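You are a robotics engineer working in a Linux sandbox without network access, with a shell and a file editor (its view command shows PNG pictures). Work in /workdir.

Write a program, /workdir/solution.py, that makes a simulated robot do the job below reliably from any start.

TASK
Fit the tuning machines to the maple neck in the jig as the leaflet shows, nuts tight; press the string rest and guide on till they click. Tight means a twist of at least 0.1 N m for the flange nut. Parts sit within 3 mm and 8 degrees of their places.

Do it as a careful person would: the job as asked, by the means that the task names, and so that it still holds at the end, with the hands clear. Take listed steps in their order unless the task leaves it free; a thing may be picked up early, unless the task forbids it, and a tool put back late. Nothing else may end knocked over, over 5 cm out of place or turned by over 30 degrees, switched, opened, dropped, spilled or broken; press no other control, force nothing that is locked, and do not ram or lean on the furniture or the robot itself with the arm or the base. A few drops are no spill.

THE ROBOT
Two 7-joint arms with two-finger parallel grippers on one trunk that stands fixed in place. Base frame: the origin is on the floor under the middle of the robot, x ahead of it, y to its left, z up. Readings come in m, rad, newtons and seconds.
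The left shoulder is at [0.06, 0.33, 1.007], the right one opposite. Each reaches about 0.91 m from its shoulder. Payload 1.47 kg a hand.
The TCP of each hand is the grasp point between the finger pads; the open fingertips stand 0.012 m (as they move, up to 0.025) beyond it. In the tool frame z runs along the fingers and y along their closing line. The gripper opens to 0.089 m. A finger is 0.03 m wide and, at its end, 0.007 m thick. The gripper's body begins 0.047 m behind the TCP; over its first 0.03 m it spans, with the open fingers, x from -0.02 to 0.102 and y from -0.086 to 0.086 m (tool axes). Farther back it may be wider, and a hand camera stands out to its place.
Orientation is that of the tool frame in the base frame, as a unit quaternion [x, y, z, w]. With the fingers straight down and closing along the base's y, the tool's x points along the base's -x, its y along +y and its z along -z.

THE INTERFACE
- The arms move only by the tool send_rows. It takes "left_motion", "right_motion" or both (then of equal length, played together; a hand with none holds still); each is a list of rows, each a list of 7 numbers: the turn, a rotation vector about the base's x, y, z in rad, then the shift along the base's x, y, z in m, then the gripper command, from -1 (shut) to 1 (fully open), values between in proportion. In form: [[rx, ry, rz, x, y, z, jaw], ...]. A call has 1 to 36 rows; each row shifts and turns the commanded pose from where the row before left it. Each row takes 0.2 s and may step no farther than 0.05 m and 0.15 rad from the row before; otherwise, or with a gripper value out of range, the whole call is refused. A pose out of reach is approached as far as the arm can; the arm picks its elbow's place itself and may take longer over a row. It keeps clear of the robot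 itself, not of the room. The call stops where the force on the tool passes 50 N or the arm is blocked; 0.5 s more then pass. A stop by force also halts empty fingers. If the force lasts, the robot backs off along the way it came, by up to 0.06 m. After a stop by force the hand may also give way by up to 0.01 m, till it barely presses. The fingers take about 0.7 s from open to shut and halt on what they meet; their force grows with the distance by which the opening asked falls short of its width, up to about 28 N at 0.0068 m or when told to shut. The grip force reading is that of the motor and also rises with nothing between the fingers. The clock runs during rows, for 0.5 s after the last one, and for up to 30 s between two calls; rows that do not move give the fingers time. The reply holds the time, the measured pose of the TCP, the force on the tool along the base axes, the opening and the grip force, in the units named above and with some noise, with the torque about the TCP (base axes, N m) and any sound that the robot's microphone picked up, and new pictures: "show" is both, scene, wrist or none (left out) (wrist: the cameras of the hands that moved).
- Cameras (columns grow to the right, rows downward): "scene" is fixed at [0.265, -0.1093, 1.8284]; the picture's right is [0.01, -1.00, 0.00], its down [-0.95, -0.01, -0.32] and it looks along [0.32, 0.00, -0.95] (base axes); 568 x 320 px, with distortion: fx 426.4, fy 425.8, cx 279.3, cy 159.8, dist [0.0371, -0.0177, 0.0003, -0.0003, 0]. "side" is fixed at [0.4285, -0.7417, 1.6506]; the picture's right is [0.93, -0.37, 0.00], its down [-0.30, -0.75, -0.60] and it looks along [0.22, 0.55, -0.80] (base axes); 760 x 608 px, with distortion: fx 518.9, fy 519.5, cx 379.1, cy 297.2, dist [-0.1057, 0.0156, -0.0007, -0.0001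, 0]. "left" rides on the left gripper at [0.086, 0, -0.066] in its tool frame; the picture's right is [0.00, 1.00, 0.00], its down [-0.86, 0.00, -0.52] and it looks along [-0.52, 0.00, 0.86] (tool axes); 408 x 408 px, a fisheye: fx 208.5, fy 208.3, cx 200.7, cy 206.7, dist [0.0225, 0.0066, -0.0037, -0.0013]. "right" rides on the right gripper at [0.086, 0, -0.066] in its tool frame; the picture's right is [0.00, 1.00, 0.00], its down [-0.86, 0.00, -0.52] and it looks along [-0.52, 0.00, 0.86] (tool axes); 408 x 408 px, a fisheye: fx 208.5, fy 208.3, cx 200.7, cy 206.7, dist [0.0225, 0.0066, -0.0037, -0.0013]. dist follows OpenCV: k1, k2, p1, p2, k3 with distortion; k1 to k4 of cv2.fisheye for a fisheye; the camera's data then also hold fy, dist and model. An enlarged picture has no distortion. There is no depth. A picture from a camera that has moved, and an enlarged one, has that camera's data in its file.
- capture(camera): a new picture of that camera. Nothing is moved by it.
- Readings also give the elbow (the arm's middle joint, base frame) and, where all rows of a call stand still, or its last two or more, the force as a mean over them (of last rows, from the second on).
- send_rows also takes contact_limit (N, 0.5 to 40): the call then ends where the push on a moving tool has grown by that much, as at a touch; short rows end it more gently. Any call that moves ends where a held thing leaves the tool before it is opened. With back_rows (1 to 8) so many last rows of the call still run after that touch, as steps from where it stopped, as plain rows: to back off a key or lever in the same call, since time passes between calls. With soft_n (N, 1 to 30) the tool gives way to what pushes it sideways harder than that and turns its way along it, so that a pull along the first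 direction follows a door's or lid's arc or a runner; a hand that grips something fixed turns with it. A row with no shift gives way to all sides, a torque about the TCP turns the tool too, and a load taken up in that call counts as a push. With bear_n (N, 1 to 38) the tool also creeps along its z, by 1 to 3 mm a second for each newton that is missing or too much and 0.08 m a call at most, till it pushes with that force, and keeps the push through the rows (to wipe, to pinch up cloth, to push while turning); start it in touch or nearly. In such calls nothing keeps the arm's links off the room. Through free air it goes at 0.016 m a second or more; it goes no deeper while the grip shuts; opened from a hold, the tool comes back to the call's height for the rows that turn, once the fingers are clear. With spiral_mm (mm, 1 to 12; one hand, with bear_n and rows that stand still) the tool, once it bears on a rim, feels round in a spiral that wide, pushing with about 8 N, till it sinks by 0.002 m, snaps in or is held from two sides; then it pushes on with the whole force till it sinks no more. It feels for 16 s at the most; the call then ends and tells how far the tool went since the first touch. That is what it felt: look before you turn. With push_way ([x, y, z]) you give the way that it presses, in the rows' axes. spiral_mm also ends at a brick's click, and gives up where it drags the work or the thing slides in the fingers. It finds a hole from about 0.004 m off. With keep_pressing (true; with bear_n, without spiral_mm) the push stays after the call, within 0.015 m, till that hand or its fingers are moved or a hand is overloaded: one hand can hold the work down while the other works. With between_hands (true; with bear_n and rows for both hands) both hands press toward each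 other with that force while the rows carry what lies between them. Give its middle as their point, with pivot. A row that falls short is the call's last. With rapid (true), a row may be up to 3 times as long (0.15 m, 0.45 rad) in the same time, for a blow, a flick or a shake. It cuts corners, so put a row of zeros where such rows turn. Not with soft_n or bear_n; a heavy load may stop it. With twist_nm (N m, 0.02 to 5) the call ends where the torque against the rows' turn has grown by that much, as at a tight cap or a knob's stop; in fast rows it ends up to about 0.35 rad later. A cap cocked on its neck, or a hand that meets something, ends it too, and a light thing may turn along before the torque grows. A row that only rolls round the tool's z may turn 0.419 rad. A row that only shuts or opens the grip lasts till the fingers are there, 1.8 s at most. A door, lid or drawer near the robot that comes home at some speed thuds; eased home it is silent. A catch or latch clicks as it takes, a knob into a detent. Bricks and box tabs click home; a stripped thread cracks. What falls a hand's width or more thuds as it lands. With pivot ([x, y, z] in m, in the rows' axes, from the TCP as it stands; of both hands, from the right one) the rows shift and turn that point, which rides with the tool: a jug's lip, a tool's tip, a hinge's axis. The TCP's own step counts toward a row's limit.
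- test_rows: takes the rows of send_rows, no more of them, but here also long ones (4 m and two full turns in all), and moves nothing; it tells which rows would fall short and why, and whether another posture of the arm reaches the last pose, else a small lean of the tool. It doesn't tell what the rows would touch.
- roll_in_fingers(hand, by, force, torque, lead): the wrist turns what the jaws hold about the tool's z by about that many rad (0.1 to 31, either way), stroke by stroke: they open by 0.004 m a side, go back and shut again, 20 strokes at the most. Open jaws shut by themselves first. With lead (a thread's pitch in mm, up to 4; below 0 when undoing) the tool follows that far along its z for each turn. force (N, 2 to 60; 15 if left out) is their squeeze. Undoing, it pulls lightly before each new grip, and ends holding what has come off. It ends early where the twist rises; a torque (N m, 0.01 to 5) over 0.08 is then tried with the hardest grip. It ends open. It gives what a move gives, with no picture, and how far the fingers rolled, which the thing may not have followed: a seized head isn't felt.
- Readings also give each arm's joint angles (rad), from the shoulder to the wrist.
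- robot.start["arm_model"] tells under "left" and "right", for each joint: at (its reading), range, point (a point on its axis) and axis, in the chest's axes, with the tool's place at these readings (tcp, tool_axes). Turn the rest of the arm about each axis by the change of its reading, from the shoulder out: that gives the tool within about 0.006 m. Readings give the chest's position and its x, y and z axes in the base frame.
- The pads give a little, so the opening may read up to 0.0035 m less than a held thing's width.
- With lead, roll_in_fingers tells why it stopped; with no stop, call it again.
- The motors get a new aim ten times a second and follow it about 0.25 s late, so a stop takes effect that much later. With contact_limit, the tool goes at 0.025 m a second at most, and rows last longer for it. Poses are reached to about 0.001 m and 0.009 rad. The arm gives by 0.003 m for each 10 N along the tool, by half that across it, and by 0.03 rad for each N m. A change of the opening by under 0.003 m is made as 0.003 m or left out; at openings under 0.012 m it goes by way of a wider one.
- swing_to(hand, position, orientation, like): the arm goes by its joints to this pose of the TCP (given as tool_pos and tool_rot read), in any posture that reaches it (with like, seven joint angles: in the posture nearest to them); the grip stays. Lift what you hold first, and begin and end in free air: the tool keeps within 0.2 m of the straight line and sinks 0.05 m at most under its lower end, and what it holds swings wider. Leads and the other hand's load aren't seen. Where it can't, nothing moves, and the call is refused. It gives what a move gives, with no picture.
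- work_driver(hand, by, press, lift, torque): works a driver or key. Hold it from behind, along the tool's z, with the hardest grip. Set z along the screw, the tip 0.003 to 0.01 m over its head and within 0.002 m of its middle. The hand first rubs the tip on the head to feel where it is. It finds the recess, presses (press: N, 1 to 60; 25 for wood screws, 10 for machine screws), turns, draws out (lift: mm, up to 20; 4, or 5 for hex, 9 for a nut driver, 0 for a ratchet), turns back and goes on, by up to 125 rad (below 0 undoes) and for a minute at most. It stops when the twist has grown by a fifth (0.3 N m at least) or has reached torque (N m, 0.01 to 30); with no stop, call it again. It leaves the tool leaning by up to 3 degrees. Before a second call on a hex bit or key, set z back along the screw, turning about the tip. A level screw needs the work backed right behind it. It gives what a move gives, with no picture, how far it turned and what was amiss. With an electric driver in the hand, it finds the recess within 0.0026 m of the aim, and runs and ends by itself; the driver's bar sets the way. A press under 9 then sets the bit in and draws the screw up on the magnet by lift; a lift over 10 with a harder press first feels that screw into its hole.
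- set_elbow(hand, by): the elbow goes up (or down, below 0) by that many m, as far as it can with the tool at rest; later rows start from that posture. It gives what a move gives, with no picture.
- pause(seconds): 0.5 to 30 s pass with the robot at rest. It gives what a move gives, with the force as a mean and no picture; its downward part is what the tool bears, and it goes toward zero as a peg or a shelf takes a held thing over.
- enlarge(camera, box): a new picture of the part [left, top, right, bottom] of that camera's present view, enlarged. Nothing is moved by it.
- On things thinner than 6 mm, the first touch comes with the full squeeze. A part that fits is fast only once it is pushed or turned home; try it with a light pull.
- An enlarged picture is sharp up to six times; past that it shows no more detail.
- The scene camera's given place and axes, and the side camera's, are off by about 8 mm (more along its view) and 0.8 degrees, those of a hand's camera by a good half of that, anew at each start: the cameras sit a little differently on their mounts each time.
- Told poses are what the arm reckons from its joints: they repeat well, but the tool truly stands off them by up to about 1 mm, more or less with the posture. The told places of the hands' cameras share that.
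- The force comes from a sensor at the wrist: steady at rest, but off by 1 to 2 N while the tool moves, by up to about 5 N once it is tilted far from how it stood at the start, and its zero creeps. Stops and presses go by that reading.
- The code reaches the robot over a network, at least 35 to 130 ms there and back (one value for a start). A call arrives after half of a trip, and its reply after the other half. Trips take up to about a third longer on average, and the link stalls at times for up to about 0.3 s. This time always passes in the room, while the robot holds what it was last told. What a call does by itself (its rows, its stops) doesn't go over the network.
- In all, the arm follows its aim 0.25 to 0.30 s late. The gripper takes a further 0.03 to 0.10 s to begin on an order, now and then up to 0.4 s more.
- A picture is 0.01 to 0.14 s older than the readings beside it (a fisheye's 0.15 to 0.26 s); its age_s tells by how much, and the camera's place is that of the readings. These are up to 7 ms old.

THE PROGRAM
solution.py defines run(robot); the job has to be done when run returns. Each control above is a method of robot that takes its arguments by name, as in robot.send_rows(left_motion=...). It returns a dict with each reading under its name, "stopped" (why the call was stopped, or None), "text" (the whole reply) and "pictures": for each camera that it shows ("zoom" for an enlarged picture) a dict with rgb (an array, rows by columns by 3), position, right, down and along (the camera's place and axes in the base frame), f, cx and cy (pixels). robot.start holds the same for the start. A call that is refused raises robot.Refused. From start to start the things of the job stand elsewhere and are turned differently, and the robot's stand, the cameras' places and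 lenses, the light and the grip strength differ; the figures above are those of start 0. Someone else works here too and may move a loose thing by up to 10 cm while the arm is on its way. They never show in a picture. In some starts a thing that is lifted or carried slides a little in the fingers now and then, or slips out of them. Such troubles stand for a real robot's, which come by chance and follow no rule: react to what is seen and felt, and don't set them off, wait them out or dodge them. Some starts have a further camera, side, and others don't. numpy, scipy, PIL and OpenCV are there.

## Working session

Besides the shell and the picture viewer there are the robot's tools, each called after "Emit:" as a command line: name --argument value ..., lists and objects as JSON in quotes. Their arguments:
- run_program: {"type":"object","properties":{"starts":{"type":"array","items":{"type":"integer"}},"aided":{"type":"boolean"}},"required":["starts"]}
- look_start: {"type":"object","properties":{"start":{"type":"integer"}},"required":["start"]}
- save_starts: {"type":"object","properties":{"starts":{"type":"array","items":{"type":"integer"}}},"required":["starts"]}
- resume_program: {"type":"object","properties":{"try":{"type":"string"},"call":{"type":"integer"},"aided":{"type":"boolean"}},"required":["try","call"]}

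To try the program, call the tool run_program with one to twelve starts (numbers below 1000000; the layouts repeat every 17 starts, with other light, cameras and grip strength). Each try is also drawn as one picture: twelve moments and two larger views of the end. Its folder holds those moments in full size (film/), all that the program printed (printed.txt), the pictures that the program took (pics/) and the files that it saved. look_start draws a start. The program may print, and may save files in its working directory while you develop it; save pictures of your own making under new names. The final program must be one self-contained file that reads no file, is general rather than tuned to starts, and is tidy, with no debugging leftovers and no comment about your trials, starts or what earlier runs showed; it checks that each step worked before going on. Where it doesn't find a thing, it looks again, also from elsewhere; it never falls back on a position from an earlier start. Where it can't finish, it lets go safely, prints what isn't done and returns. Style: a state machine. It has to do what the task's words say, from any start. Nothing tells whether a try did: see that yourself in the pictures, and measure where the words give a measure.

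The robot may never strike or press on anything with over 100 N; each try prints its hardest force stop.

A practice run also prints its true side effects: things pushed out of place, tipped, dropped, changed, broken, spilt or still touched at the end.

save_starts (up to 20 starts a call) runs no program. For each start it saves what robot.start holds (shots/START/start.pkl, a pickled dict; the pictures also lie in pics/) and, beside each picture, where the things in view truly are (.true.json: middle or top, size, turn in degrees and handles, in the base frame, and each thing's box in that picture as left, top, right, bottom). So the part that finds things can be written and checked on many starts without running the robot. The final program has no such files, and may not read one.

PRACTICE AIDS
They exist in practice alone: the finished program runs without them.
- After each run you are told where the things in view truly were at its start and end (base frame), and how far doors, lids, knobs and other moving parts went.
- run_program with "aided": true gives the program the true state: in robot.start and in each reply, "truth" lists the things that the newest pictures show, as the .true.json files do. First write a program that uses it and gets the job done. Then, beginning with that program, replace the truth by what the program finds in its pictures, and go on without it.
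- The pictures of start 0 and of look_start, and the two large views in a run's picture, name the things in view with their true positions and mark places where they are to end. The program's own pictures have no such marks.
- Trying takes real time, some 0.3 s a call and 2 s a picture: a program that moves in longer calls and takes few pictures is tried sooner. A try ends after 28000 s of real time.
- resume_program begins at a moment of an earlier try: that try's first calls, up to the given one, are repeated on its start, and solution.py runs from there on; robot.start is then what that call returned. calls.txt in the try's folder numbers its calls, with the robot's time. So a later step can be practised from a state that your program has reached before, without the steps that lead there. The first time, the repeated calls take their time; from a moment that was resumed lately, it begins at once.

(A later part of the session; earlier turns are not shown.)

```bash
cd /workdir; cat src/27_parts.py
```

```text
# ---------------------------------------------------------------- loose parts

BOARD_HALF = vec(135, 460, 0)
BOARD_THICKNESS = 9 * MM
FLANGE_RADIUS = 8.9 * MM
STEEPEST_PITCH = 68
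SEARCH_RADIUS = 35 * MM


def brass(rgb, mat):
    red, green, blue = np.moveaxis(rgb / mat, -1, 0)
    return (red - blue > 0.4 * (red + blue)) & (green < 0.85 * red) & (green > 0.4 * red)


def pale(rgb, mat):
    ratio = rgb / mat
    return (ratio.min(-1) > 1.25) & (ratio.min(-1) > 0.7 * ratio.max(-1))


def dark(rgb, mat):
    """Dark spots, but not dark lines or areas."""
    grey = cv2.GaussianBlur(rgb.mean(-1), (0, 0), 2.5)
    lines = np.ones((1, 35)), np.ones((35, 1)), np.eye(25), np.eye(25)[::-1]
    around = np.min([cv2.morphologyEx(grey, cv2.MORPH_CLOSE, np.uint8(line)) for line in lines], 0)
    return np.clip(5 * (1 - grey / (around + 1)), 0, 1) * (grey < 0.75 * mat.mean(-1))


class Kind:
    """A sort of part, with lengths given in millimetres.

    count: how many the kit has.
    width, opening, height: what the jaws close on, how far they open for it and how high their tips stay.
    period: the turn about z after which it looks the same; 0 for a round part.
    colour, patch: a test for a telling colour, and points of its top that have it.
    least, sure: how well a survey and a close picture must bear it out.
    waists, most_tilt: points along an axis across which it can be taken however it lies, and how far it may lie tilted.
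    guises: the kinds that are the same part, on one of its faces or another.
    """

    def __init__(self, name, shape, count, width, opening, height=0.0, period=360, colour=None, patch=(),
                 least=1.0, sure=1.0, waists=(), most_tilt=180):
        self.name, self.shape, self.count, self.period, self.guises = name, shape, count, period, [self]
        self.width, self.opening, self.height = width * MM, opening * MM, height * MM
        self.colour, self.patch, self.least, self.sure = colour, np.array(patch, float) * MM, least, sure
        self.waists, self.most_tilt = np.array(waists, float) * MM, most_tilt
        self.freedom = PLANAR if period else SLIDING
        self.middle = (shape.points.min(0) + shape.points.max(0)) / 2
        self.radius = norm(shape.points - self.middle).max()

    def hold(self, yaw, pitch=0.0, offset=0.0):
        """The tool's pose in the part's frame; leaning fingers take the part by their lower corner."""
        R, side = pointing(0.0, pitch), np.copysign(1.0, pitch)
        inset = np.clip(1.2 / np.tan(np.radians(abs(pitch) + 1e-6)), 5.0, 15.0)
        corner = R @ (vec(-15.0 * side) + finger_reach(self.width) * UP)
        return upright(vec(), yaw) @ Pose(vec(inset * side + offset) + self.height * UP - corner, R)

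    def holds(self, yaws, pitches=(0, 8, 16, 24, 28, -8, -16), offsets=()):
        """Ways to hold the part, each with a measure of how awkward it is."""
        ways = [(pitch, 0.0) for pitch in pitches] + [(0, offset) for offset in offsets]
        return [(self.hold(yaw, pitch, offset), max(pitch, -1.5 * pitch) / 6 + abs(offset) / 5)
                for yaw in yaws for pitch, offset in ways]

    def resting(self, spot, R):
        """The pose in which the part, so turned, rests on a spot."""
        return Pose(spot - min(0.0, (self.shape.points @ R[2]).min()) * UP, R)

    def attitudes(self):
        """The ways in which the part can be turned, in steps that suit its size."""
        step = 15 if self.radius > 15 * MM else 20
        for tilt in range(0, self.most_tilt + 1, 15):
            count = max(1, round(360 * np.sin(np.radians(tilt)) / step))
            for yaw, roll in itertools.product(np.arange(count) * 360 / count, range(0, self.period or 1, step)):
                yield Rotation.from_euler('ZXZ', (yaw, tilt, roll), degrees=True).as_matrix()

    def righting(self, hold):
        """The pitch that brings the part, so held, nearest to upright with the hand off the ground; the tilt left then."""
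        pitches = np.arange(-16, STEEPEST_PITCH + 1, 2)
        ups = np.c_[np.sin(np.radians(pitches)), 0 * pitches, -np.cos(np.radians(pitches))].T
        hand, part = np.concatenate(hand_solids(self.opening)), hold.inverse()(np.concatenate(self.shape.solids))
        tilts = np.degrees(np.arccos(np.clip(hold.R[2] @ ups / norm(hold.R[2, ::2]), -1.0, 1.0)))
        tilts[(hand @ ups).min(0) < (part @ ups).min(0) - MM] = 180.0
        return pitches[tilts.argmin()], tilts.min()


class Part:
    """A part where it was seen, and how well the pictures bore that out; a stray does not stand on the mat."""

    def __init__(self, kind, pose, merit=1.0, stray=False):
        self.kind, self.pose, self.merit, self.stray = kind, pose, merit, stray

    @property
    def middle(self):
        return self.pose(self.kind.middle)

    @property
    def points(self):
        return self.pose(self.kind.shape.points)

    @property
    def placed(self):
        return self.kind.shape, self.pose

    @property
    def sure(self):
        return self.merit >= self.kind.sure


BAR = [(x, 0, 4) for x in range(-17, 18, 4)]
TUNERS = Kind('tuner', TUNER, 6, 8.7, 18, 13.0, 360, pale, [(x, y, 8) for x in (-4, 4) for y in (28, 35)], 0.5, 0.42,
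              [(0, 0, z) for z in (17, 22, 28, 38)], 150)
NUTS = Kind('nut', NUT, 6, 13.9, 23, 2.3, 60, brass, lathe([(6.2, 7)], 12), 0.28, 0.6, [(0, 0, 4), (0, 0, 6)])
GUIDES = Kind('string guide', GUIDE, 1, 12.5, 22, 2.3, 0, dark, lathe([(4, 9)], 8), 0.3, 0.65, [(0, 0, 5), (0, 0, 9)])
RESTS = Kind('string rest', REST, 1, 6.1, 18, 7.0, 180, pale, BAR, 0.6, 0.5, [(x, 0, 8) for x in (-14, 0, 14)], 45)
FLAT_RESTS = Kind('string rest', FLAT_REST, 1, 42.0, 52, 2.0, 180, pale, BAR, 0.6, 0.5, most_tilt=60)
CROSSWISE_RESTS = Kind('string rest', FLAT_REST, 1, 8.7, 22, 2.0, 180, pale, BAR, waists=[(x, 0, 3.5) for x in (-14, 0, 14)])
RESTS.guises = FLAT_RESTS.guises = CROSSWISE_RESTS.guises = [RESTS, FLAT_RESTS]
NECKS = Kind('neck', NECK, 1, 47.6, 68)


def beyond_edge(board, point):
    """How far a point lies outside the board's nearest edge, and the level way out across that edge."""
    local = board.inverse()(point)
    axis = np.argmax((np.abs(local) - BOARD_HALF)[:2])
    return abs(local[axis]) - BOARD_HALF[axis], board.R[:, axis] * np.sign(local[axis])


class Relief:
    """How high things stand on and round the board, as a map with cells of 2 mm."""

    def __init__(self, board, things):
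        self.into = (board @ Pose(vec(-400, -600))).inverse()
        self.heights = np.full((400, 650), board.p[2] - BOARD_THICKNESS, np.float32)
        for solid in sorted((pose(solid) for shape, pose in things for solid in shape.solids), key=lambda s: s[:, 2].max()):
            cv2.fillConvexPoly(self.heights, cv2.convexHull(self.cells(solid)[:, ::-1]), solid[:, 2].max())

    def cells(self, points):
        return np.round(self.into(points)[..., :2] / (2 * MM)).clip(0, np.array(self.heights.shape) - 1).astype(np.int32)

    def spread(self, by):
        """The relief with all that stands out widened by that much, or narrowed if it is below 0."""
        relief, disc = copy.copy(self), cv2.getStructuringElement(cv2.MORPH_ELLIPSE, (round(abs(by) / MM) + 1,) * 2)
        relief.heights = (cv2.dilate if by > 0 else cv2.erode)(self.heights, disc)
        return relief

    def under(self, points):
        return self.heights[tuple(np.moveaxis(self.cells(points), -1, 0))]

    def gap(self, points):
        """The least height of the points over it."""
        return (points[:, 2] - self.under(points)).min()


class Survey:
    """Pictures taken from one place, joined to a plan of the board's end at the height of the parts' tops."""

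    def __init__(self, views, board):
        self.views, self.frame = views, board @ Pose(vec(-175, 185, 9))
        xs, ys = np.arange(365) * MM, np.arange(325) * MM
        self.rgb, self.free = np.zeros((len(xs), len(ys), 3), np.float32), np.zeros((len(xs), len(ys)), np.uint8)
        for view in views:
            rgb, valid = plan_view(view, self.frame, xs, ys)
            self.rgb[valid], self.free[valid] = rgb[valid], 1
        self.field = edge_field(np.sqrt(self.rgb / 255 + 0.01), 1.0) * cv2.erode(self.free, np.ones((7, 7)))[..., None]
        self.beyond = (np.abs((board.inverse() @ self.frame)(grid(xs, ys))) - BOARD_HALF)[..., :2].max(-1)
        on_mat = (self.beyond < -3 * MM) & (self.free > 0)
        self.hue = np.median(self.rgb[on_mat], 0)
        mat = np.where(on_mat[..., None], self.rgb, self.hue)
        self.mat = cv2.medianBlur(mat.astype(np.uint8), 71) + 1.0

    def matched(self, image, points, weights):
        """The weighted mean of the image at the points, for every shift of them."""
        stencil = np.zeros((91, 91), np.float32)
        np.add.at(stencil, tuple(np.round(points[:, :2] / MM).astype(int).T + 45), weights / len(points))
        return cv2.filter2D(image.astype(np.float32), -1, stencil, borderType=cv2.BORDER_CONSTANT)

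    def merits(self, kind, pose, coloured):
        """For each place, how well the edges, along and across, and the colour of a part so turned match the plan."""
        shown = kind.shape.seen_from(pose.inverse()(UP))
        points, (tx, ty, _) = pose(kind.shape.points[shown]), (kind.shape.tangents[shown] @ pose.R.T).T
        top = np.abs(points[:, 2] - 9 * MM) < 5 * MM
        along = np.abs(kind.shape.tangents[shown, 0]) > 0.7
        edges = [self.matched(self.field[..., 0], points[side], (tx * tx - ty * ty)[side])
                 - self.matched(self.field[..., 1], points[side], (2 * tx * ty)[side])
                 for side in (top & along, top & ~along)]
        return np.sqrt(np.prod(np.clip(edges, 0, 1), 0)) * self.matched(coloured, pose(kind.patch), 1.0)

    def claim(self, part):
        """Marks what the part covers in the plan as taken."""
        for solid in part.kind.shape.solids:
            spots = self.frame.inverse()(self.views[0].cast(part.pose(solid), self.frame.p[2])) / MM
            cover(self.free, spots[:, 1::-1], 5)

    def find(self, kind, count, avoid=(), strictness=1.0):
        """Up to so many parts of that kind on or close by the board, the clearest first, but none at the spots to avoid."""
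        if count <= 0:
            return []
        coloured = kind.colour(self.rgb, self.mat) * self.free
        trials = [(guise, upright(vec(), yaw)) for guise in kind.guises for yaw in range(0, kind.period or 1, 6)]
        merits = np.array([self.merits(guise, pose, coloured) for guise, pose in trials])
        best, which, parts = merits.max(0) * (self.beyond < 18 * MM), merits.argmax(0), []
        for spot in avoid:
            i, j, _ = self.frame.inverse()(spot) / MM
            cv2.circle(best, (int(j), int(i)), 8, 0.0, -1)
        while len(parts) < count and best.max() > strictness * kind.least:
            i, j = np.unravel_index(best.argmax(), best.shape)
            guise, pose = trials[which[i, j]]
            pose = refine(self.views, guise.shape, self.frame @ Pose(vec(i, j, -9), pose.R), guise.freedom)
            parts.append(Part(guise, pose, best[i, j]))
            self.claim(parts[-1])
            cv2.circle(best, (int(j), int(i)), 12, 0.0, -1)
            best *= self.free
        return parts


def changes(before, after, frame, known):
    """The spots of a level plan at which the later picture shows something new but the known shapes, with their sizes."""
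    plan = frame(grid(np.arange(-0.16, 0.3, 2 * MM), np.arange(-0.2, 0.56, 2 * MM)))
    old, new = (view.sample(view.tones, view.project(plan)) for view in (before, after))
    near = np.ones((3, 3))
    differs = np.maximum(new - cv2.dilate(old, near), cv2.erode(old, near) - new).max(-1) > 0.05
    has_edges = cv2.morphologyEx(new, cv2.MORPH_GRADIENT, np.ones((5, 5))).max(-1) > 0.1
    points = plan[differs & has_edges & (after.sample(after.uncovered(known), after.project(plan)) > 0.5)]
    points, spots = points[before.shows(points) & after.shows(points)], []
    while len(points) > 5 and len(spots) < 6:
        trials = points[::len(points) // 500 + 1]
        close = norm(points - trials[:, None]) < 14 * MM
        patch = points[close[close.sum(1).argmax()]]
        spots.append((len(patch), patch.mean(0)))
        points = points[norm(points - patch.mean(0)) > 28 * MM]
    return spots


def stances(part, board):
    """The ways in which a surveyed part may stand: kind, trial poses and their range beyond the board's edge."""
    beyond, out = beyond_edge(board, part.pose.p)
    for kind in part.kind.guises:
        yaws = {0: [0], 60: range(0, 60, 10)}.get(kind.period, (-5, 0, 5))
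        poses = [part.pose @ upright(vec(), yaw) for yaw in yaws]
        yield kind, poses, (-np.inf, 2 * MM)
        if beyond > -8 * MM:
            yield kind, [pose.raised(-BOARD_THICKNESS) for pose in poses], (4 * MM, np.inf)
        if beyond > -8 * MM and kind is NUTS:
            for tilt in np.radians((31, 37, 43, 49, 55)):
                lean = np.r_[(FLANGE_RADIUS * np.sin(tilt) - BOARD_THICKNESS) * UP, np.cross(UP, out) * tilt]
                yield kind, [pose.twisted(lean) for pose in poses], (-3 * MM, 11 * MM)


def inspect(view, part, board):
    """What a close picture makes of a surveyed part."""
    view, fits = view.behind((BOARD, board.raised(-1.5 * MM))), [Part(part.kind, part.pose, 0.0)]
    for kind, poses, (low, high) in stances(part, board):
        pose, merit = locate(view, kind.shape, poses, 13 * MM, kind.freedom, keep=2)
        if low < beyond_edge(board, pose.p)[0] < high:
            fits.append(Part(kind, pose, merit))
    return max(fits, key=lambda fit: fit.merit)


@functools.lru_cache(None)
def silhouette(kind, direction):
    """Some of the edge points, from the part's middle, and of the tangents that show from far off in that direction."""
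    shown = kind.shape.seen_from(kind.middle + 0.2 * np.array(direction) / norm(direction))
    shown = shown[::len(shown) // 80 + 1]
    return kind.shape.points[shown] - kind.middle, kind.shape.tangents[shown]


class Sight:
    """A picture's edges and a kind's colour, laid out level round a spot with a cell to the millimetre."""

    def __init__(self, view, kind, spot, mat):
        self.view, self.spot, line = view, spot, np.arange(-125, 126) * MM
        pixels = view.project(spot + grid(line, line))
        tones, valid = view.sample(view.tones, pixels), view.lens.covers(pixels)
        self.field = (edge_field(tones, 1.2) @ np.complex64([1, 1j]) * valid).ravel()
        self.colour = np.float32(kind.colour(255 * (tones ** 2 - 0.01), mat) * valid).ravel()
        self.ray = (view.camera.p - spot) / norm(view.camera.p - spot)
        self.stride, self.centre = np.array([len(line), 1]), len(self.colour) // 2

    def cells(self, points):
        return np.round((self.view.cast(points, self.spot[2]) - self.spot)[:, :2] / MM).astype(int) @ self.stride

    def match(self, kind, R, middles):
        """How well the edges of a part so turned match with its middle in each of these cells, and how well its colour."""
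        points, tangents = silhouette(kind, tuple(np.round(7 * self.ray @ R)))
        tangents = tangents @ R.T
        along = (tangents - tangents[:, 2:] * self.ray / self.ray[2]) @ np.complex64([1, 1j, 0])
        edges = self.field.take(self.centre + middles[:, None] + self.cells(self.spot + points @ R.T), mode='clip')
        return (edges @ np.complex64((along / (abs(along) + 1e-9)) ** 2)).real / len(points), self.tinted(kind, R, middles)

    def tinted(self, kind, R, middles):
        patch = self.cells(self.spot + (kind.patch - kind.middle) @ R.T)
        return self.colour.take(self.centre + middles[:, None] + patch, mode='clip').mean(1)


def identify(views, kind, spot, levels, mat):
    """The best fit, near a spot, of a part that may stand or lie in any way with its lowest point at one of the levels."""
    def favour(tint):
        return np.minimum(1.0, tint + (0.85 if kind is TUNERS else 0.5))

    sights = [Sight(view, kind, spot + kind.middle[2] * UP, mat) for view in views]
    line = np.arange(-SEARCH_RADIUS, SEARCH_RADIUS + MM, 2.5 * MM)
    feet = np.array([[spot[0] + x, spot[1] + y, z] for x in line for y in line for z in levels
                     if np.hypot(x, y) <= SEARCH_RADIUS])
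    cells = functools.lru_cache(None)(lambda height: [sight.cells(feet + height * MM * UP) for sight in sights])
    trials = []
    for guise in kind.guises:
        for R in guise.attitudes():
            height = round(guise.resting(vec(), R)(guise.middle)[2] / MM)
            edges, tint = np.mean([sight.match(guise, R, at) for sight, at in zip(sights, cells(height))], 0)
            merits = edges * favour(tint)
            trials.append(Part(guise, Pose(feet[merits.argmax()] + height * MM * UP - R @ guise.middle, R), merits.max()))
    trials.sort(key=lambda trial: -trial.merit)
    fits, reaches = [], np.ceil(np.array([3.5, 2.5, 1.7, 1.2, 0.8]) * MM * views[0].scale(spot))
    for trial in trials[:16]:
        guise, pose = trial.kind, refine(views, trial.kind.shape, trial.pose, FREE, reaches)
        tint = np.mean([sight.tinted(guise, pose.R, sight.cells(pose([guise.middle]))) for sight in sights])
        fits.append(Part(guise, pose, support(views, guise.shape, pose) * favour(tint), stray=True))
        log('  trial', trial.merit, fits[-1].merit, tint, pose)
    return max(fits, key=lambda fit: fit.merit)
```

```bash
cd /workdir; cat src/30_arm.py; cat src/dbg.py
```

```text
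# ---------------------------------------------------------------- arms

FULL_OPENING = 0.089
DOWNWARD = [0.0, 0.0, -1.0]


def righted(tool):
    """The same pose, but with the fingers straight down if they lean far."""
    return tool if tool.tilt > 145.0 else Pose(tool.p, pointing(tool.yaw))


class Arm:
    """One arm with its gripper and its camera; held is a kind of part and the tool's pose in that part's frame."""

    def __init__(self, robot, side):
        self.robot, self.side, self.reading = robot, side, robot.start
        self.shoulder = np.array(robot.start['chest position']) + robot.start['arm_model'][side]['point'][0]
        self.outward = np.sign(self.shoulder[1])
        self.lens = Lens(robot.start['pictures'][side])
        self.mount = CAMERA_MOUNT
        self.held, self.clicked = None, False
        self.aim = self.pose
        self.jaw = float(np.clip(2 * self.opening / FULL_OPENING - 1, -1, 1))

    # ---- readings

    def read(self, name):
        return np.array(self.reading[f'{self.side}_{name}'], float)

    @property
    def pose(self):
        return Pose(self.read('tool_pos'), Rotation.from_quat(self.read('tool_rot')).as_matrix())

    @property
    def opening(self):
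        return float(self.read('width'))

    @property
    def load(self):
        return -self.read('force')[2]

    def call(self, control, **arguments):
        """Uses one of the robot's controls, minding clicks and slips; returns why it was stopped, if it was."""
        self.reading = getattr(self.robot, control)(**arguments)
        self.clicked |= 'snap' in str(self.reading.get('heard'))
        stopped = self.reading['stopped'] or ''
        if self.held and ('left the tool' in stopped or self.opening < 0.4 * self.held[0].width):
            name, self.held, self.aim = self.held[0].name, None, self.pose
            raise Trouble(f'the {name} has slipped out of the fingers')
        return stopped

    # ---- reach

    def wrist(self, pose):
        """The way from the shoulder to the wrist with the tool at that pose."""
        return pose.p - 0.247 * pose.R[:, 2] - self.shoulder

    def slack(self, pose):
        """How much farther out the arm could still reach than to that pose."""
        wrist = self.wrist(pose)
        along = wrist @ pose.R[:, 2]
        return 0.647 - np.hypot(along, np.sqrt(max(wrist @ wrist - along ** 2, 0.0)) - 0.076)

    def facing(self, point):
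        """The tool's yaw over that point with the last joint in the middle of its range."""
        return heading(point - self.shoulder) + 180.0

    def winding(self, pose):
        """How far the last joint stands from the middle of its range at that pose, in degrees."""
        return wrap(pose.yaw - self.facing(pose.p))

    def reaches(self, pose):
        """Whether the arm gets there with some slack, and without swinging its elbow out near the shoulder."""
        least = np.interp(norm(self.wrist(pose)[:2]), (0.22, 0.27, 0.36), (60.0, -20.0, -155.0))
        return self.slack(pose) > 6 * MM and least < self.outward * self.winding(pose) < 155.0

    def clearance(self, pose, opening, points):
        """How near the hand at that pose comes to the points, up to 1 cm."""
        local = pose.inverse()(points[norm(points - pose.p) < (0.15 if pose.tilt > 145.0 else 0.3)])
        return min((local @ planes[:, :3].T + planes[:, 3]).max(1).min(initial=0.01)
                   for planes in whole_hand(opening).planes)

    # ---- moves

    def send(self, poses, hold=0, **options):
        """Plays the poses as rows; tells whether a stop ended them early."""
        poses = list(poses)
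        poses += [poses[-1] if poses else self.aim] * hold
        for first in range(0, len(poses), 36):
            path = [self.aim] + poses[first:first + 36]
            rows = [[*rotvec(b.R @ a.R.T).tolist(), *(b.p - a.p).tolist(), self.jaw] for a, b in zip(path, path[1:])]
            stopped = self.call('send_rows', **{f'{self.side}_motion': rows}, **options)
            if "row's line" in stopped:
                way = (path[-1].p - path[0].p) / max(norm(path[-1].p - path[0].p), 1e-9)
                self.aim = path[0].shifted(way * (way @ (self.pose.p - path[0].p)))
            else:
                self.aim = self.pose if stopped else path[-1]
            if stopped:
                return True
        return False

    def trim(self):
        """At rest in free air: draws the reckoned aim toward where the tool really stands."""
        miss = np.r_[self.pose.p - self.aim.p, rotvec(self.pose.R @ self.aim.R.T)]
        self.aim = self.aim.twisted(miss * (1.0 if norm(miss[:3]) > 1.5 * MM or norm(miss[3:]) > 0.025 else 0.4))

    def path(self, start, goal, step=0.04):
        """Poses along a straight line; the tool turns the way round that the last joint allows."""
        spin = wrap(goal.yaw - start.yaw)
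        if abs(spin) > 25.0:
            now = self.winding(start)
            if angle_between(start.R, self.aim.R) < 1.0:
                joint = self.outward * np.degrees(self.read('joint angles')[6])
                now = joint + wrap(now - joint)
            spin += 360.0 * round((self.winding(goal) - now - spin) / 360.0)
        lean = rotvec(start.R.T @ turn('z', -spin) @ goal.R)
        count = np.ceil(max(norm(goal.p - start.p) / step, (abs(np.radians(spin)) + norm(lean)) / 0.145) - 1e-6)
        return [Pose(start.p + t * (goal.p - start.p),
                     turn('z', t * spin) @ start.R @ Rotation.from_rotvec(t * lean).as_matrix())
                for t in np.arange(1, count + 1) / max(count, 1)]

    def follow(self, poses, guarded=()):
        """Plays the poses through free air, then the guarded ones, which end at a touch, and comes to rest."""
        if self.send(poses, hold=0 if guarded else 4) or guarded and self.send(guarded, hold=4, contact_limit=6.0):
            raise Trouble(f'the {self.side} arm was stopped on its way')
        self.trim()

    def go(self, *goals, step=0.04):
        """Moves in straight lines by way of the goals."""
        poses = []
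        for goal in goals:
            poses += self.path(poses[-1] if poses else self.aim, goal, step)
        self.follow(poses)

    def travel(self, goal, height):
        """Goes to the goal by way of that height."""
        first, last = (pose.raised(max(0.0, height - pose.p[2])) for pose in (self.aim, goal))
        self.go(first, righted(first), righted(last), last, goal)

    def swing(self, goal):
        """Goes by the joints to a goal in free air, which also brings the arm back to its usual posture."""
        posture = np.radians([-self.outward * heading(goal.p - self.shoulder), -15, 0, 125, 0, 70, 0])
        try:
            self.call('swing_to', hand=self.side, position=goal.p.tolist(),
                      orientation=Rotation.from_matrix(goal.R).as_quat().tolist(), like=posture.tolist())
            self.aim = goal
            self.follow([])
        except self.robot.Refused:
            self.go(goal)

    def settle(self, goal, within=0.4 * MM):
        """Brings the tool to rest within that distance, sideways, of the goal."""
        self.go(goal)
        for _ in range(3):
            miss = self.pose.p - goal.p
            if norm(miss[:2]) < within and abs(miss[2]) < 2 * within:
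                return
            self.go(goal.raised(2 * MM), goal)

    def rise(self, by):
        """Draws the tool straight up, from where it really stands."""
        self.aim = Pose(self.pose.p, self.aim.R)
        self.go(self.aim.raised(min(by, 8 * MM)), self.aim.raised(by), step=0.015)

    # ---- touching

    def touch(self, goal, force=3.0, slow=8 * MM, hold=0):
        """Moves toward the goal, over the last stretch slowly; tells whether something was met on the way."""
        way = self.aim.p - goal.p
        poses = self.path(self.aim, goal.shifted(way * slow / norm(way)), 5 * MM) if norm(way) > slow else []
        return self.send(poses + self.path(poses[-1] if poses else self.aim, goal, 1.5 * MM), hold, contact_limit=force)

    def feel_in(self, goal, within):
        """Lowers what is held to the goal, feeling round for the hole if it lands on a rim; tells whether it is in."""
        self.touch(goal.raised(-2 * MM), slow=12 * MM)
        log('down', (self.pose.p - goal.p) * 1e3, self.read('force'))
        if self.pose.p[2] - goal.p[2] > within:
            self.send([], hold=3, bear_n=7, spiral_mm=2.5, push_way=DOWNWARD)
            log('spiral', (self.pose.p - goal.p) * 1e3, self.read('force'), (self.reading['stopped'] or '')[28:70])
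        return self.pose.p[2] - goal.p[2] < within

    def press(self, forces):
        """Bears down with each of the forces in turn till something clicks; tells whether it has."""
        for force in forces:
            if not self.clicked:
                self.send([], hold=6, bear_n=force, soft_n=2, push_way=DOWNWARD)
                log('press', force, self.pose.p * 1e3, self.read('force'))
        return self.clicked

    def grip(self, opening):
        """Drives the jaws to that opening, or onto what lies between them, and returns the opening reached."""
        self.jaw = float(np.clip(2 * opening / FULL_OPENING - 1, -1, 1))
        self.send([], hold=2)
        return self.opening

    def release(self):
        opening, self.held = self.held[0].opening, None
        self.grip(opening)

    # ---- looking

    def look(self, point=None, radius=0.0):
        """A whole picture, or one enlarged to that radius about a point."""
        if point is None:
            data = self.robot.capture(camera=self.side)['pictures'][self.side]
        else:
            camera = self.pose @ self.mount
            half = int(np.clip(self.lens.f[0] * radius / norm(point - camera.p), 34, 130))
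            x, y = np.clip(self.lens.project(camera.inverse()(point)), half, self.lens.size - half).astype(int).tolist()
            data = self.robot.enlarge(camera=self.side, box=[x - half, y - half, x + half, y + half])['pictures']['zoom']
        return View(data, self.read('tool_pos'), self.mount, self.opening)

    def viewpoint(self, point, distance, angle, winding=0.0):
        """The tool's pose from which the camera sees a point that many degrees off the tool's axis."""
        R, a = pointing(self.facing(point) + winding), np.radians(angle)
        return Pose(point - R @ (self.mount.p + distance * np.array([-np.sin(a), 0.0, np.cos(a)])), R)


# ---- development aids (not part of the final program)
import pickle, time
from PIL import Image
np.set_printoptions(precision=4, suppress=True, linewidth=170)
Pose.__repr__ = lambda s: '<%s yaw %.1f tilt %.1f>' % ((s.p * 1e3).round(1).tolist(), wrap(s.yaw), s.tilt)
_N = [0]
_view_init = View.__init__
def _vi(s, data, tcp, mount, opening):
    _view_init(s, data, tcp, mount, opening)
    if not globals().get('OFFLINE'):
        _N[0] += 1; s.n = _N[0]
        pickle.dump(({k: v for k, v in data.items() if k != 'rgb'}, tcp, mount.p, mount.R, opening), open('v%03d.pkl' % s.n, 'wb'))
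        Image.fromarray(data['rgb']).save('v%03d.jpg' % s.n, quality=97, subsampling=0)
View.__init__ = _vi
def load(run, n, start='*'):
    import glob
    f = glob.glob('/workdir/runs/%03d_start%s/v%03d.pkl' % (run, start, n))[0]
    data, tcp, p, R, o = pickle.load(open(f, 'rb')); data['rgb'] = np.array(Image.open(f[:-4] + '.jpg'))
    v = View(data, tcp, Pose(p, R), o); v.n = n
    return v
def overlay(view, *fits, sc=1.5):
    im = cv2.resize((np.clip(view.rgb / 255., 0, 1) ** 0.7 * 255).astype(np.uint8), None, fx=sc, fy=sc, interpolation=cv2.INTER_CUBIC)
    for shape, pose in fits:
        for u in view.project(view.edges(shape, pose)[1]):
            cv2.circle(im, tuple(((u + .5) * sc * 16 - 8).astype(int).tolist()), 14, (255, 0, 255), -1, cv2.LINE_AA, 4)
    return im
def show(view, *fits):
    Image.fromarray(overlay(view, *fits)).save('o%03d.jpg' % view.n, quality=90)
def rep(a, t=''):
    r = a.reading
    extra = [l for l in r['text'].split('\n') if not l.startswith(('left', 'right', 'chest', 'clock'))]
    print(t, 't%.0f' % r['clock'], a.pose.__repr__().split(' tilt')[0], 'F', a.read('force').tolist(), 'T', a.read('wrist_torque').tolist(), 'w %.1f' % (a.opening * 1e3), a.read('gripper_force'), '|'.join(extra)[:TEXT], flush=True)
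TEXT = 60
def resumed(robot):
    if 'left' not in robot.start['pictures'] or 'right' not in robot.start['pictures']:
        robot.start['pictures'] = {k: robot.capture(camera=k)['pictures'][k] for k in ('left', 'right')}

_CLOCK = [0.0]
_CALLS = [0]
def log(*a):
    line = ' '.join(map(str, ['%4.0f c%d v%d' % (_CLOCK[0], _CALLS[0], _N[0]), *[('%.2f' % x if isinstance(x, (float, np.floating)) else x.round(1).tolist() if isinstance(x, np.ndarray) else x) for x in a]]))
    if globals().get('OFFLINE'): print(line); return
    open('log.txt', 'a').write(line + '\n')
    if a[0] in ('ELBOW',): print(line[:90], flush=True)
class _Robot:
    def __init__(s, r): s._r = r; s.start = r.start; s.Refused = r.Refused
    def __getattr__(s, name):
        def call(**k):
            r = getattr(s._r, name)(**k); _CALLS[0] += 1; _CLOCK[0] = r.get('clock', _CLOCK[0])
            if r.get('left_elbow', [0, 0])[1] > 0.41 and _CALLS[0] > 8: log('ELBOW', r['left_elbow'])
            if r.get('heard'): log('heard', r['heard'])
            if r.get('stopped') and not any(x in k for x in ('contact_limit', 'twist_nm', 'spiral_mm')): log('stopped', r['stopped'])
            elif r.get('stopped') and ' 50' in r['stopped']: log('stopped', r['stopped'])
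            if 'truth' in r and r.get('pictures'): open('truth.txt', 'a').write('%d %s\n' % (_CALLS[0], [(t['name'][:6], t['centre'], t['yaw'], t['tilt']) for t in r['truth']]))
            return r
        return call
_STATE = {}
_job_init = Job.__init__
_KINDS = [TUNERS, NUTS, RESTS, FLAT_RESTS, GUIDES, NECKS, CROSSWISE_RESTS]
def _dump(job):
    def conv(v):
        if isinstance(v, Pose): return ('P', v.p, v.R)
        if isinstance(v, Kind): return ('K', _KINDS.index(v))
        if isinstance(v, Part): return ("T", conv(v.kind), conv(v.pose), id(v), v.stray)
        if isinstance(v, View): return ('W', v.n)
        if isinstance(v, (list, tuple)): return ('L', [conv(x) for x in v])
        if callable(v): return ('M', v.__name__)
        return ('V', v)
    return {**{k: conv(v) for k, v in vars(job).items() if not isinstance(v, Arm) and k != 'troubles'},
            **{(a.side, k): conv(getattr(a, k)) for a in (job.left, job.right) for k in ('mount', 'aim', 'jaw', 'held')}}
def _restore(job, d, views={}):
    parts = {}
    def back(v):
        if v[0] == 'P': return Pose(v[1], v[2])
        if v[0] == 'K': return _KINDS[v[1]]
        if v[0] == 'T': return parts.setdefault(v[3], Part(back(v[1]), back(v[2]), 1.0, len(v) > 4 and v[4]))
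        if v[0] == 'L': return [back(x) for x in v[1]]
        if v[0] == 'M': return getattr(job, v[1])
        if v[0] == 'W':
            import io
            (data, tcp, p, R, o), jpg = pickle.loads(views[v[1]][0]), views[v[1]][1]
            data['rgb'] = np.array(Image.open(io.BytesIO(jpg)))
            return View(data, tcp, Pose(p, R), o)
        return v[1]
    for k, v in d.items():
        setattr(getattr(job, k[0]), k[1], back(v)) if isinstance(k, tuple) else setattr(job, k, back(v))
_log = log
def log(*a):
    if a[0] == 'STATE' and _STATE.get('job'): pickle.dump((a[1], _dump(_STATE['job'])), open('s%04d.pkl' % _CALLS[0], 'wb'))
    _log(*a)
RESUME = None
def run(robot):
    robot = _Robot(robot)
    if RESUME:
        import base64
        resumed(robot)
    job = _STATE['job'] = Job(robot)
    if RESUME:
        name, d, views = pickle.loads(base64.b64decode(RESUME[1])); _restore(job, d, views); _CALLS[0] += RESUME[0]
        job.run(getattr(job, name))
    else:
        job.run(job.find_work)
```

```bash
cd /workdir; cat src/00_head.py src/10_shapes.py src/20_vision.py src/25_find.py
```

```text
"""Fits six tuning machines, their nuts, the string guide and the string rest to a guitar neck."""
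import contextlib
import copy
import functools
import itertools

import cv2
import numpy as np
from scipy.optimize import least_squares
from scipy.spatial import ConvexHull
from scipy.spatial.transform import Rotation

MM = 1e-3
UP = np.array([0.0, 0.0, 1.0])


class Trouble(Exception):
    """A step cannot be finished."""


# ---------------------------------------------------------------- geometry

def vec(x=0.0, y=0.0, z=0.0):
    """A vector given in millimetres."""
    return np.array([x, y, z], float) * MM


def turn(axis, degrees):
    return Rotation.from_euler(axis, degrees, degrees=True).as_matrix()


def rotvec(matrix):
    return Rotation.from_matrix(matrix).as_rotvec()


def angle_between(a, b):
    """The turn from one set of axes to another, in degrees."""
    return np.degrees(norm(rotvec(b @ a.T)))


def wrap(degrees, period=360.0):
    return (degrees + period / 2) % period - period / 2


def heading(v):
    return np.degrees(np.arctan2(v[1], v[0]))


def norm(v):
    return np.linalg.norm(v, axis=-1)


class Pose:
    """A rigid placement; a @ b chains two, a(points) maps points."""

    def __init__(self, p=(0.0, 0.0, 0.0), R=np.eye(3)):
        self.p, self.R = np.array(p, float), np.array(R, float)

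    def __call__(self, points):
        return np.asarray(points) @ self.R.T + self.p

    def __matmul__(self, other):
        return Pose(self(other.p), self.R @ other.R)

    def inverse(self):
        return Pose(-self.p @ self.R, self.R.T)

    def shifted(self, by):
        return Pose(self.p + by, self.R)

    def raised(self, by):
        return self.shifted(by * UP)

    def twisted(self, twist):
        """Shifted by twist[:3] and turned about its own origin by twist[3:], in outer axes."""
        return Pose(self.p + twist[:3], Rotation.from_rotvec(twist[3:]).as_matrix() @ self.R)

    @property
    def yaw(self):
        return heading(self.R[:, 1]) - 90.0

    @property
    def tilt(self):
        return np.degrees(np.arccos(np.clip(self.R[2, 2], -1.0, 1.0)))


def upright(p, yaw=0.0):
    return Pose(p, turn('z', yaw))


def pointing(yaw, pitch=0.0):
    """Tool axes with the fingers down; a pitch above 0 leans the tool so that its camera rises."""
    return turn('z', yaw) @ turn('y', 180.0 + pitch)


# ---------------------------------------------------------------- shapes (millimetres)

def box(x0, x1, y0, y1, z0, z1):
    return np.array(list(itertools.product((x0, x1), (y0, y1), (z0, z1))), float)


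def lathe(profile, sides=24, phase=0.0):
    """The corners of a body of revolution about z, from (radius, height) pairs."""
    a = np.radians(phase) + np.arange(sides) * 2 * np.pi / sides
    return np.concatenate([np.c_[r * np.cos(a), r * np.sin(a), np.full(sides, z)] for r, z in profile])


def blocked(planes, points, rays, margin):
    """Which of the segments from points along rays pass through a convex solid."""
    gap = points @ planes[:, :3].T + planes[:, 3] + margin
    rate = rays @ planes[:, :3].T
    rate[np.abs(rate) < 1e-12] = 1e-12
    t = -gap / rate
    return np.where(rate > 0, t, 1.0).min(1) > np.where(rate < 0, t, 0.0).max(1).clip(0.0)


def hull_planes(corners):
    return np.unique(ConvexHull(corners).equations.round(7), axis=0)


class Shape:
    """Convex solids and flat rims, kept as points along their edges."""

    def __init__(self, solids, rims=(), step=1.0, outline=False):
        self.outline = outline
        self.solids = [corners * MM for corners in solids]
        self.planes = [hull_planes(corners) for corners in self.solids]
        edges = []
        for index, corners in enumerate(self.solids):
            hull = ConvexHull(corners)
            normals = hull.equations[:, :3]
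            for face, side in itertools.product(range(len(normals)), range(3)):
                other = hull.neighbors[face, side]
                bend = normals[face] @ normals[other]
                if other > face and bend < 0.9999:
                    a, b = corners[np.delete(hull.simplices[face], side)]
                    edges.append((a, b, normals[face], normals[other], index, bend < 0.88 and not outline))
        for rim in rims:
            edges += [(a * MM, b * MM, UP, UP, -1, True) for a, b in zip(rim[:-1], rim[1:])]
        rows = []
        for a, b, *rest in edges:
            count = max(1, round(norm(b - a) / (step * MM)))
            rows += [(a + (b - a) * (i + 0.5) / count, (b - a) / norm(b - a), *rest) for i in range(count)]
        self.points, self.tangents, self.left, self.right, self.solid, self.crease = map(np.array, zip(*rows))

    def only(self, keep):
        """The same solids with just those edge points for which keep holds."""
        chosen = keep(self.points / MM)
        for name in ('points', 'tangents', 'left', 'right', 'solid', 'crease'):
            setattr(self, name, getattr(self, name)[chosen])
        return self

    def seen_from(self, eye):
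        """Indices of the edge points that show from eye, which is given in the shape's frame."""
        rays = eye - self.points
        a, b = (rays * self.left).sum(1) > 0, (rays * self.right).sum(1) > 0
        shown = np.flatnonzero((a != b) | (self.crease & a & b))
        for index, planes in enumerate(self.planes):
            back = rays[shown] * (0.3 if self.outline else 0.0)
            hidden = blocked(planes, self.points[shown] - back, rays[shown] + back, -2e-5 if self.outline else 2e-5)
            shown = shown[~hidden | (self.solid[shown] == index)]
        return shown


def circle(radius, x=0.0, y=0.0, z=0.0):
    ring = lathe([(radius, z)], 32) + [x, y, 0.0]
    return np.r_[ring, ring[:1]]


def rectangle(x, y):
    return np.array([[x, y, 0], [-x, y, 0], [-x, -y, 0], [x, -y, 0], [x, y, 0]], float)


# The jig's frame lies on its plate amid the nests, the neck's on the headstock amid the holes;
# y runs toward the headstock's end. A part's frame lies in the middle of its foot.
POSTS = np.array([[x, y, 0.0] for y in (-40.0, 0.0, 40.0) for x in (24.0, -24.0)])
HOLE_RADIUS = 5.25
NEST_WALLS = [box(-14.5, -11.5, -14.5, 14.5, 0, 5.8), box(-11.5, 14.5, 11.5, 14.5, 0, 5.8),
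              box(-11.5, 14.5, -14.5, -11.5, 0, 5.8), box(11.5, 14.5, 5.1, 11.5, 0, 5.8),
              box(11.5, 14.5, -11.5, -5.1, 0, 5.8)]
NESTS = Shape([(wall + [26.0, y, 0.0]) * [np.sign(x), 1, 1] for x, y, _ in POSTS for wall in NEST_WALLS],
              step=2.5, outline=True)
HOLES = Shape([], [circle(HOLE_RADIUS, x, y) for x, y, _ in POSTS])
TUNER = Shape([box(-10.6, 10.6, -8.7, 12.5, 0.2, 11.6),
               lathe([(4.35, 11.6), (4.35, 32.4), (3.3, 33.5)]),
               lathe([(3.1, 33.5), (3.1, 43.6), (2.05, 44.7)]),
               lathe([(1.75, 12.5), (1.75, 24.1)], 16)[:, [0, 2, 1]] + [0, 0, 6.6],
               np.array([[s * x, y, z] for s in (-1, 1) for z in (5.0, 9.2)
                         for x, y in ((4.7, 24.1), (9.55, 31.85), (6.9, 38.8))])])
NUT = Shape([lathe([(8.9, 0), (8.9, 1.0)]), lathe([(8.1, 1.0), (8.1, 8.1)], 6, 30)], [circle(4.85, z=8.1)], step=0.7)
GUIDE = Shape([lathe([(5.5, 0), (5.5, 9.0)]), lathe([(6.2, 9.0), (6.2, 10.5), (5.2, 11.4)])], step=0.7, outline=True)
REST = Shape([box(-20.9, 20.9, -2.8, 2.8, 0, 11.6)], outline=True)
FLAT_REST = Shape([box(-20.9, 20.9, -5.8, 5.8, 0, 5.6)], outline=True)
POST = Shape([lathe([(4.35, 0), (4.35, 6.4), (3.3, 7.5)]), lathe([(3.1, 7.5), (3.1, 17.6), (2.05, 18.7)])], step=0.5)
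PIN = Shape([lathe([(2.0, 0), (2.0, 6.0), (1.3, 6.8)])], step=0.4, outline=True)
SLOT = Shape([box(-21.2, 21.2, 3.7, 9.0, 0, 3.0), box(-21.3, 21.3, -60, -3.7, 0, 5.0)],
             outline=True).only(lambda points: points[:, 1] > -25)
BOARD = Shape([box(-135, 135, -460, 460, -9, 0)], [rectangle(135 - d, 460 - d) for d in (5, 10, 15)], step=3.0)
PLATE = Shape([box(-67.5, 67.5, -545, 85, -15, 0)], step=3.0)
PLATE_END = Shape([box(-67.5, 67.5, -45, 100, -15, 0)], step=2.0).only(lambda points: points[:, 1] < 70)
NECK = Shape([box(-24, 24, -520, -88.8, 0, 11), box(-37, 37, -100, 80, -14, 0)], step=3.0)


# ---------------------------------------------------------------- pictures

CAMERA_MOUNT = Pose([0.0864, 0.0, -0.0666], turn('y', -31.245) @ turn('z', 90.0))
FREE = np.eye(6)
SLIDING = FREE[:, [0, 1]]
PLANAR = FREE[:, [0, 1, 5]]
LEVEL = FREE[:, [0, 1, 2, 5]]


class Lens:
    """Maps between points in a camera's frame and pixels."""

    def __init__(self, data):
        self.f = np.array([data['f'], data.get('fy', data['f'])])
        self.centre = np.array([data['cx'], data['cy']])
        self.size = np.array(data['rgb'].shape[1::-1])
        self.bend = np.array(data['dist'], float) if data.get('model') == 'fisheye' else None

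    def project(self, v):
        if self.bend is None:
            return v[..., :2] / np.maximum(v[..., 2:], 1e-6) * self.f + self.centre
        r = np.maximum(norm(v[..., :2]), 1e-12)
        angle = np.minimum(np.arctan2(r, v[..., 2]), 1.4)
        radius = angle * (1 + sum(k * angle ** (2 * i + 2) for i, k in enumerate(self.bend)))
        return v[..., :2] * (radius / r)[..., None] * self.f + self.centre

    def covers(self, pixels):
        return ((pixels > 3) & (pixels < self.size - 4)).all(-1)


def cover(mask, pixels, border):
    """Clears the convex patch that the pixels span in a mask, with a border round it."""
    outline = cv2.convexHull(np.round(pixels.clip(-9999, 9999)).astype(np.int32))
    cv2.fillConvexPoly(mask, outline, 0)
    cv2.polylines(mask, [outline], True, 0, border)


class View:
    """A picture from a hand's camera, with the pose that the tool had."""

    def __init__(self, data, tcp, mount, opening):
        self.rgb, self.lens = data['rgb'], Lens(data)
        axes = Rotation.from_matrix(np.array([data['right'], data['down'], data['along']]).T).as_matrix()
        self.tool = Pose(tcp, axes @ CAMERA_MOUNT.R.T)
        self.camera = self.tool @ mount
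        self.tones = cv2.GaussianBlur(np.sqrt(self.rgb.astype(np.float32) / 255 + 0.01), (0, 0), 0.9)
        self.screens = [hull_planes(self.tool(corners)) for corners in hand_solids(opening)]

    def project(self, points):
        return self.lens.project((np.asarray(points) - self.camera.p) @ self.camera.R)

    def cast(self, points, z):
        """Where the lines of sight through the points meet that height."""
        rays = points - self.camera.p
        return self.camera.p + rays * (z - self.camera.p[2]) / rays[..., 2:]

    def scale(self, point):
        """Pixels to the metre at that point."""
        return self.lens.f[0] / ((point - self.camera.p) @ self.camera.R[:, 2])

    def behind(self, *things):
        """The same view, minding that these placed shapes hide what lies behind them."""
        view = copy.copy(self)
        view.screens = self.screens + [hull_planes(pose(solid)) for shape, pose in things for solid in shape.solids]
        return view

    def uncovered(self, things):
        """A mask of the pixels that lie clear of these placed shapes."""
        mask = np.ones(self.tones.shape[:2], np.float32)
        for shape, pose in things:
            for solid in shape.solids:
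                cover(mask, self.project(pose(solid)), 9)
        return mask

    def without(self, things):
        """The same view with these placed shapes painted out."""
        view, kept = copy.copy(self), self.uncovered(things)
        around = cv2.GaussianBlur(self.tones * kept[..., None], (0, 0), 12)
        around /= cv2.GaussianBlur(kept, (0, 0), 12)[..., None] + 1e-6
        share = cv2.GaussianBlur(kept, (0, 0), 2)[..., None]
        view.tones = share * self.tones + (1 - share) * around
        return view

    def shows(self, points):
        """Which points lie in the picture and are not behind the hand or another screen."""
        shown = self.lens.covers(self.project(points))
        for planes in self.screens:
            shown &= ~blocked(planes, points, self.camera.p - points, 0.0)
        return shown

    def sample(self, image, pixels):
        pixels = pixels.astype(np.float32)
        return cv2.remap(image, pixels[..., 0], pixels[..., 1], cv2.INTER_LINEAR, borderMode=cv2.BORDER_REPLICATE)

    def edges(self, shape, pose):
        """Indices, places and picture directions of those of a shape's edge points that show."""
        index = shape.seen_from(pose.inverse()(self.camera.p))
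        index = index[self.shows(pose(shape.points[index]))]
        points = pose(shape.points[index])
        along = self.project(points + shape.tangents[index] @ pose.R.T * 1e-4) - self.project(points)
        return index, points, along / (norm(along)[:, None] + 1e-12)

    def snap(self, points, along, reach):
        """For each point the nearest clear edge across it: where it lies, its normal and its weight."""
        pixels, across = self.project(points), along[:, ::-1] * [-1, 1]
        steps = np.arange(-reach - 1, reach + 1.01, 0.5)
        line = pixels[:, None] + across[:, None] * steps[:, None]
        tones = np.mean([self.sample(self.tones, line + k * along[:, None]) for k in (-2, 0, 2)], 0)
        slope = norm(tones[:, 2:] - tones[:, :-2])
        before, middle, after, steps = slope[:, :-2], slope[:, 1:-1], slope[:, 2:], steps[2:-2]
        merit = ((middle >= before) & (middle >= after)) * np.minimum(middle, 0.06) * np.exp(-(steps / reach) ** 2)
        pick = np.arange(len(points)), merit.argmax(1)
        curve = np.minimum(before[pick] - 2 * middle[pick] + after[pick], -1e-9)
        offset = steps[pick[1]] + np.clip(0.25 * (before[pick] - after[pick]) / curve, -0.5, 0.5)
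        weight = np.minimum(middle[pick] / 0.04, 1.0) ** 2 * (merit[pick] > 0)
        return pixels + across * offset[:, None], across, weight


def finger_reach(opening):
    """How far the fingertips stand beyond the TCP at that opening."""
    return np.interp(opening / MM, (0, 8, 14, 30, 42, 55, 70, 89), (24.4, 25.0, 25.2, 25.0, 23.8, 21.9, 18.9, 12.1)) * MM


@functools.lru_cache
def hand_solids(opening):
    """The fingers, their links and the gripper's body, a little oversize, in the tool's frame."""
    half, tip = opening / MM / 2, finger_reach(opening) / MM
    finger = [box(-15.5, 15.5, half - 0.3, half + 7.5, tip - 45, tip + 0.3),
              np.r_[box(-11, 11, half, half + 14, tip - 14, tip - 13), box(-11, 11, half, half + 17, tip - 45, tip - 44)],
              np.r_[box(-21, 21, half, half + 21, tip - 34, tip - 33), box(-21, 21, 5, half + 50, -50, -49)]]
    return [c * [1, side, 1] * MM for c in finger for side in (-1, 1)] + [box(-40, 35, -50, 50, -100, -45) * MM]


@functools.lru_cache
def whole_hand(opening):
    """The hand with its camera and the wrist."""
    camera, wrist = box(30, 106, -20, 20, -100, -47), box(-48, 48, -48, 48, -290, -100)
    return Shape([corners / MM for corners in hand_solids(opening)] + [camera, wrist], step=7.0)


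def refine(views, shape, pose, freedom, reaches=(6, 4, 3, 2)):
    """Moves a shape within its freedom till its edges lie on the pictures' edges."""
    for reach in reaches:
        matches = []
        for view in views:
            index, points, along = view.edges(shape, pose)
            if len(index):
                matches.append((view, shape.points[index], *view.snap(points, along, reach)))
        if not matches:
            break
        strength = np.concatenate([match[4] for match in matches])

        def misses(trial):
            return np.concatenate([((view.project(trial(points)) - found) * across).sum(1)
                                   for view, points, found, across, _ in matches])

        for _ in range(4):
            miss = misses(pose)
            slopes = np.array([misses(pose.twisted(1e-5 * way)) - miss for way in freedom.T]).T / 1e-5
            weighted = slopes.T * strength / (1 + (miss / (0.3 * reach)) ** 2)
            damping = np.diag(1e6 * norm(freedom[:3].T) ** 2 + 100.0)
            pose = pose.twisted(-freedom @ np.linalg.solve(weighted @ slopes + damping, weighted @ miss))
    return pose


def support(views, shape, pose):
    """The share of a shape's showing edges that the pictures bear out."""
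    votes = []
    for view in views:
        index, points, along = view.edges(shape, pose)
        if len(index):
            found, _, weight = view.snap(points, along, 4)
            slack = max(0.8, 0.2 * MM * view.scale(pose.p))
            votes.append(np.sqrt(weight) * np.exp(-0.5 * (norm(found - view.project(points)) / slack) ** 2))
    return float(np.concatenate(votes).mean()) if votes else 0.0


def edge_field(tones, blur):
    """At each pixel the cosine and sine of twice the edge's normal, weighted by how clear the edge is."""
    tones = cv2.GaussianBlur(tones, (0, 0), blur)
    gx, gy = cv2.Sobel(tones, cv2.CV_32F, 1, 0) / 8, cv2.Sobel(tones, cv2.CV_32F, 0, 1) / 8
    xx, xy, yy = (gx * gx).sum(2), (gx * gy).sum(2), (gy * gy).sum(2)
    return np.dstack([xx - yy, 2 * xy]) / (xx + yy + 0.006 ** 2)[..., None]


def search(view, shape, poses, radius, step, keep, favour):
    """Slides a shape level about each of the poses and returns the places where it fits best."""
    field = edge_field(view.tones, max(0.5, 0.5 * step * view.scale(poses[0].p)))
    line = np.arange(-radius, radius + step / 2, step)
    shifts = np.array([[x, y, 0.0] for x in line for y in line if np.hypot(x, y) <= radius + step / 2])
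    found = []
    for pose in poses:
        index, points, along = view.edges(shape, pose)
        if len(index) < 20:
            continue
        few = slice(None, None, len(index) // 100 + 1)
        points, (tx, ty) = points[few], along[few].T
        seen = view.sample(field, view.project(shifts[:, None] + points))
        merit = (seen[..., 0] * (ty * ty - tx * tx) - seen[..., 1] * 2 * tx * ty).mean(1) * favour(pose, shifts)
        found.append((merit.max(), pose.shifted(shifts[merit.argmax()])))
    return [pose for _, pose in sorted(found, key=lambda entry: -entry[0])[:keep]]


def locate(view, shape, poses, radius, freedom, step=0.7 * MM, keep=3, favour=lambda pose, shifts: 1.0):
    """The best fit of a shape near the poses, with its support; favour weighs a pose, so shifted, by other signs."""
    starts = search(view, shape, poses, radius, step, keep, favour) + poses[:1]
    fits = [refine([view], shape, pose, freedom) for pose in starts]
    return max(((pose, support([view], shape, pose) * favour(pose, vec())) for pose in fits), key=lambda fit: fit[1])


# ---------------------------------------------------------------- finding things

def grid(xs, ys):
    return np.stack(np.meshgrid(xs, ys, 0.0, indexing='ij'), -1)[:, :, 0]


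def plan_view(view, frame, xs, ys):
    """The picture as seen from straight above, on a grid in a level frame, and where it is valid."""
    pixels = view.project(frame(grid(xs, ys)))
    return view.sample(view.rgb, pixels).astype(np.float32), view.lens.covers(pixels)


def find_headstock(view, heights):
    """The place where six dark spots on maple best match the holes, and how well they do."""
    step = 1.5 * MM
    xs, ys = np.arange(0.2, 0.9, step), np.arange(-0.35, 0.45, step)
    best = 0.0, None
    for z in heights:
        rgb, valid = plan_view(view, Pose(z * UP), xs, ys)
        around = cv2.morphologyEx(cv2.GaussianBlur(rgb, (0, 0), 1.0), cv2.MORPH_CLOSE, np.ones((11, 11)))
        maple = valid & (around[..., 0] > 1.3 * around[..., 2]) & (around[..., 0] > 40)
        spots = maple * (1 - cv2.GaussianBlur(rgb[..., 0], (0, 0), 1.5) / (around[..., 0] + 1))
        for yaw in range(-45, 46, 3):
            shifts = np.round(POSTS @ turn('z', yaw).T * MM / step).astype(int)[:, :2]
            match = np.min([np.roll(spots, -shift, (0, 1)) for shift in shifts], 0)
            i, j = np.unravel_index(match.argmax(), match.shape)
            if match[i, j] > best[0]:
                best = match[i, j], upright([xs[i], ys[j], z], yaw)
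    return best


def fit_holes(view, guess, radius):
    """The headstock's pose in one picture, and its support."""
    trials = [guess.raised(z * MM) @ upright(vec(), yaw) for z in (-12, -6, 0, 6, 12) for yaw in (-3, 0, 3)]
    return locate(view, HOLES, trials, radius, FREE)


def fit_mount(sightings, mount, neck):
    """The camera's true place on its hand, and the neck's pose, from sightings of the holes."""
    def misses(x):
        holes = neck.twisted(LEVEL @ x[6:])(POSTS * MM)
        return np.concatenate([(view.lens.project((view.tool @ mount.twisted(x[:6])).inverse()(holes))
                                - view.project(seen(POSTS * MM))).ravel() / view.scale(seen.p) / (0.2 * MM)
                               for view, seen in sightings] + [x[:3] / vec(6, 6, 1), x[3:6] / 0.01])

    fit = least_squares(misses, np.zeros(10), x_scale=1e-3, loss='soft_l1')
    return mount.twisted(fit.x[:6]), neck.twisted(LEVEL @ fit.x[6:]), np.sqrt(np.mean(fit.fun ** 2)) * 0.2 * MM
```

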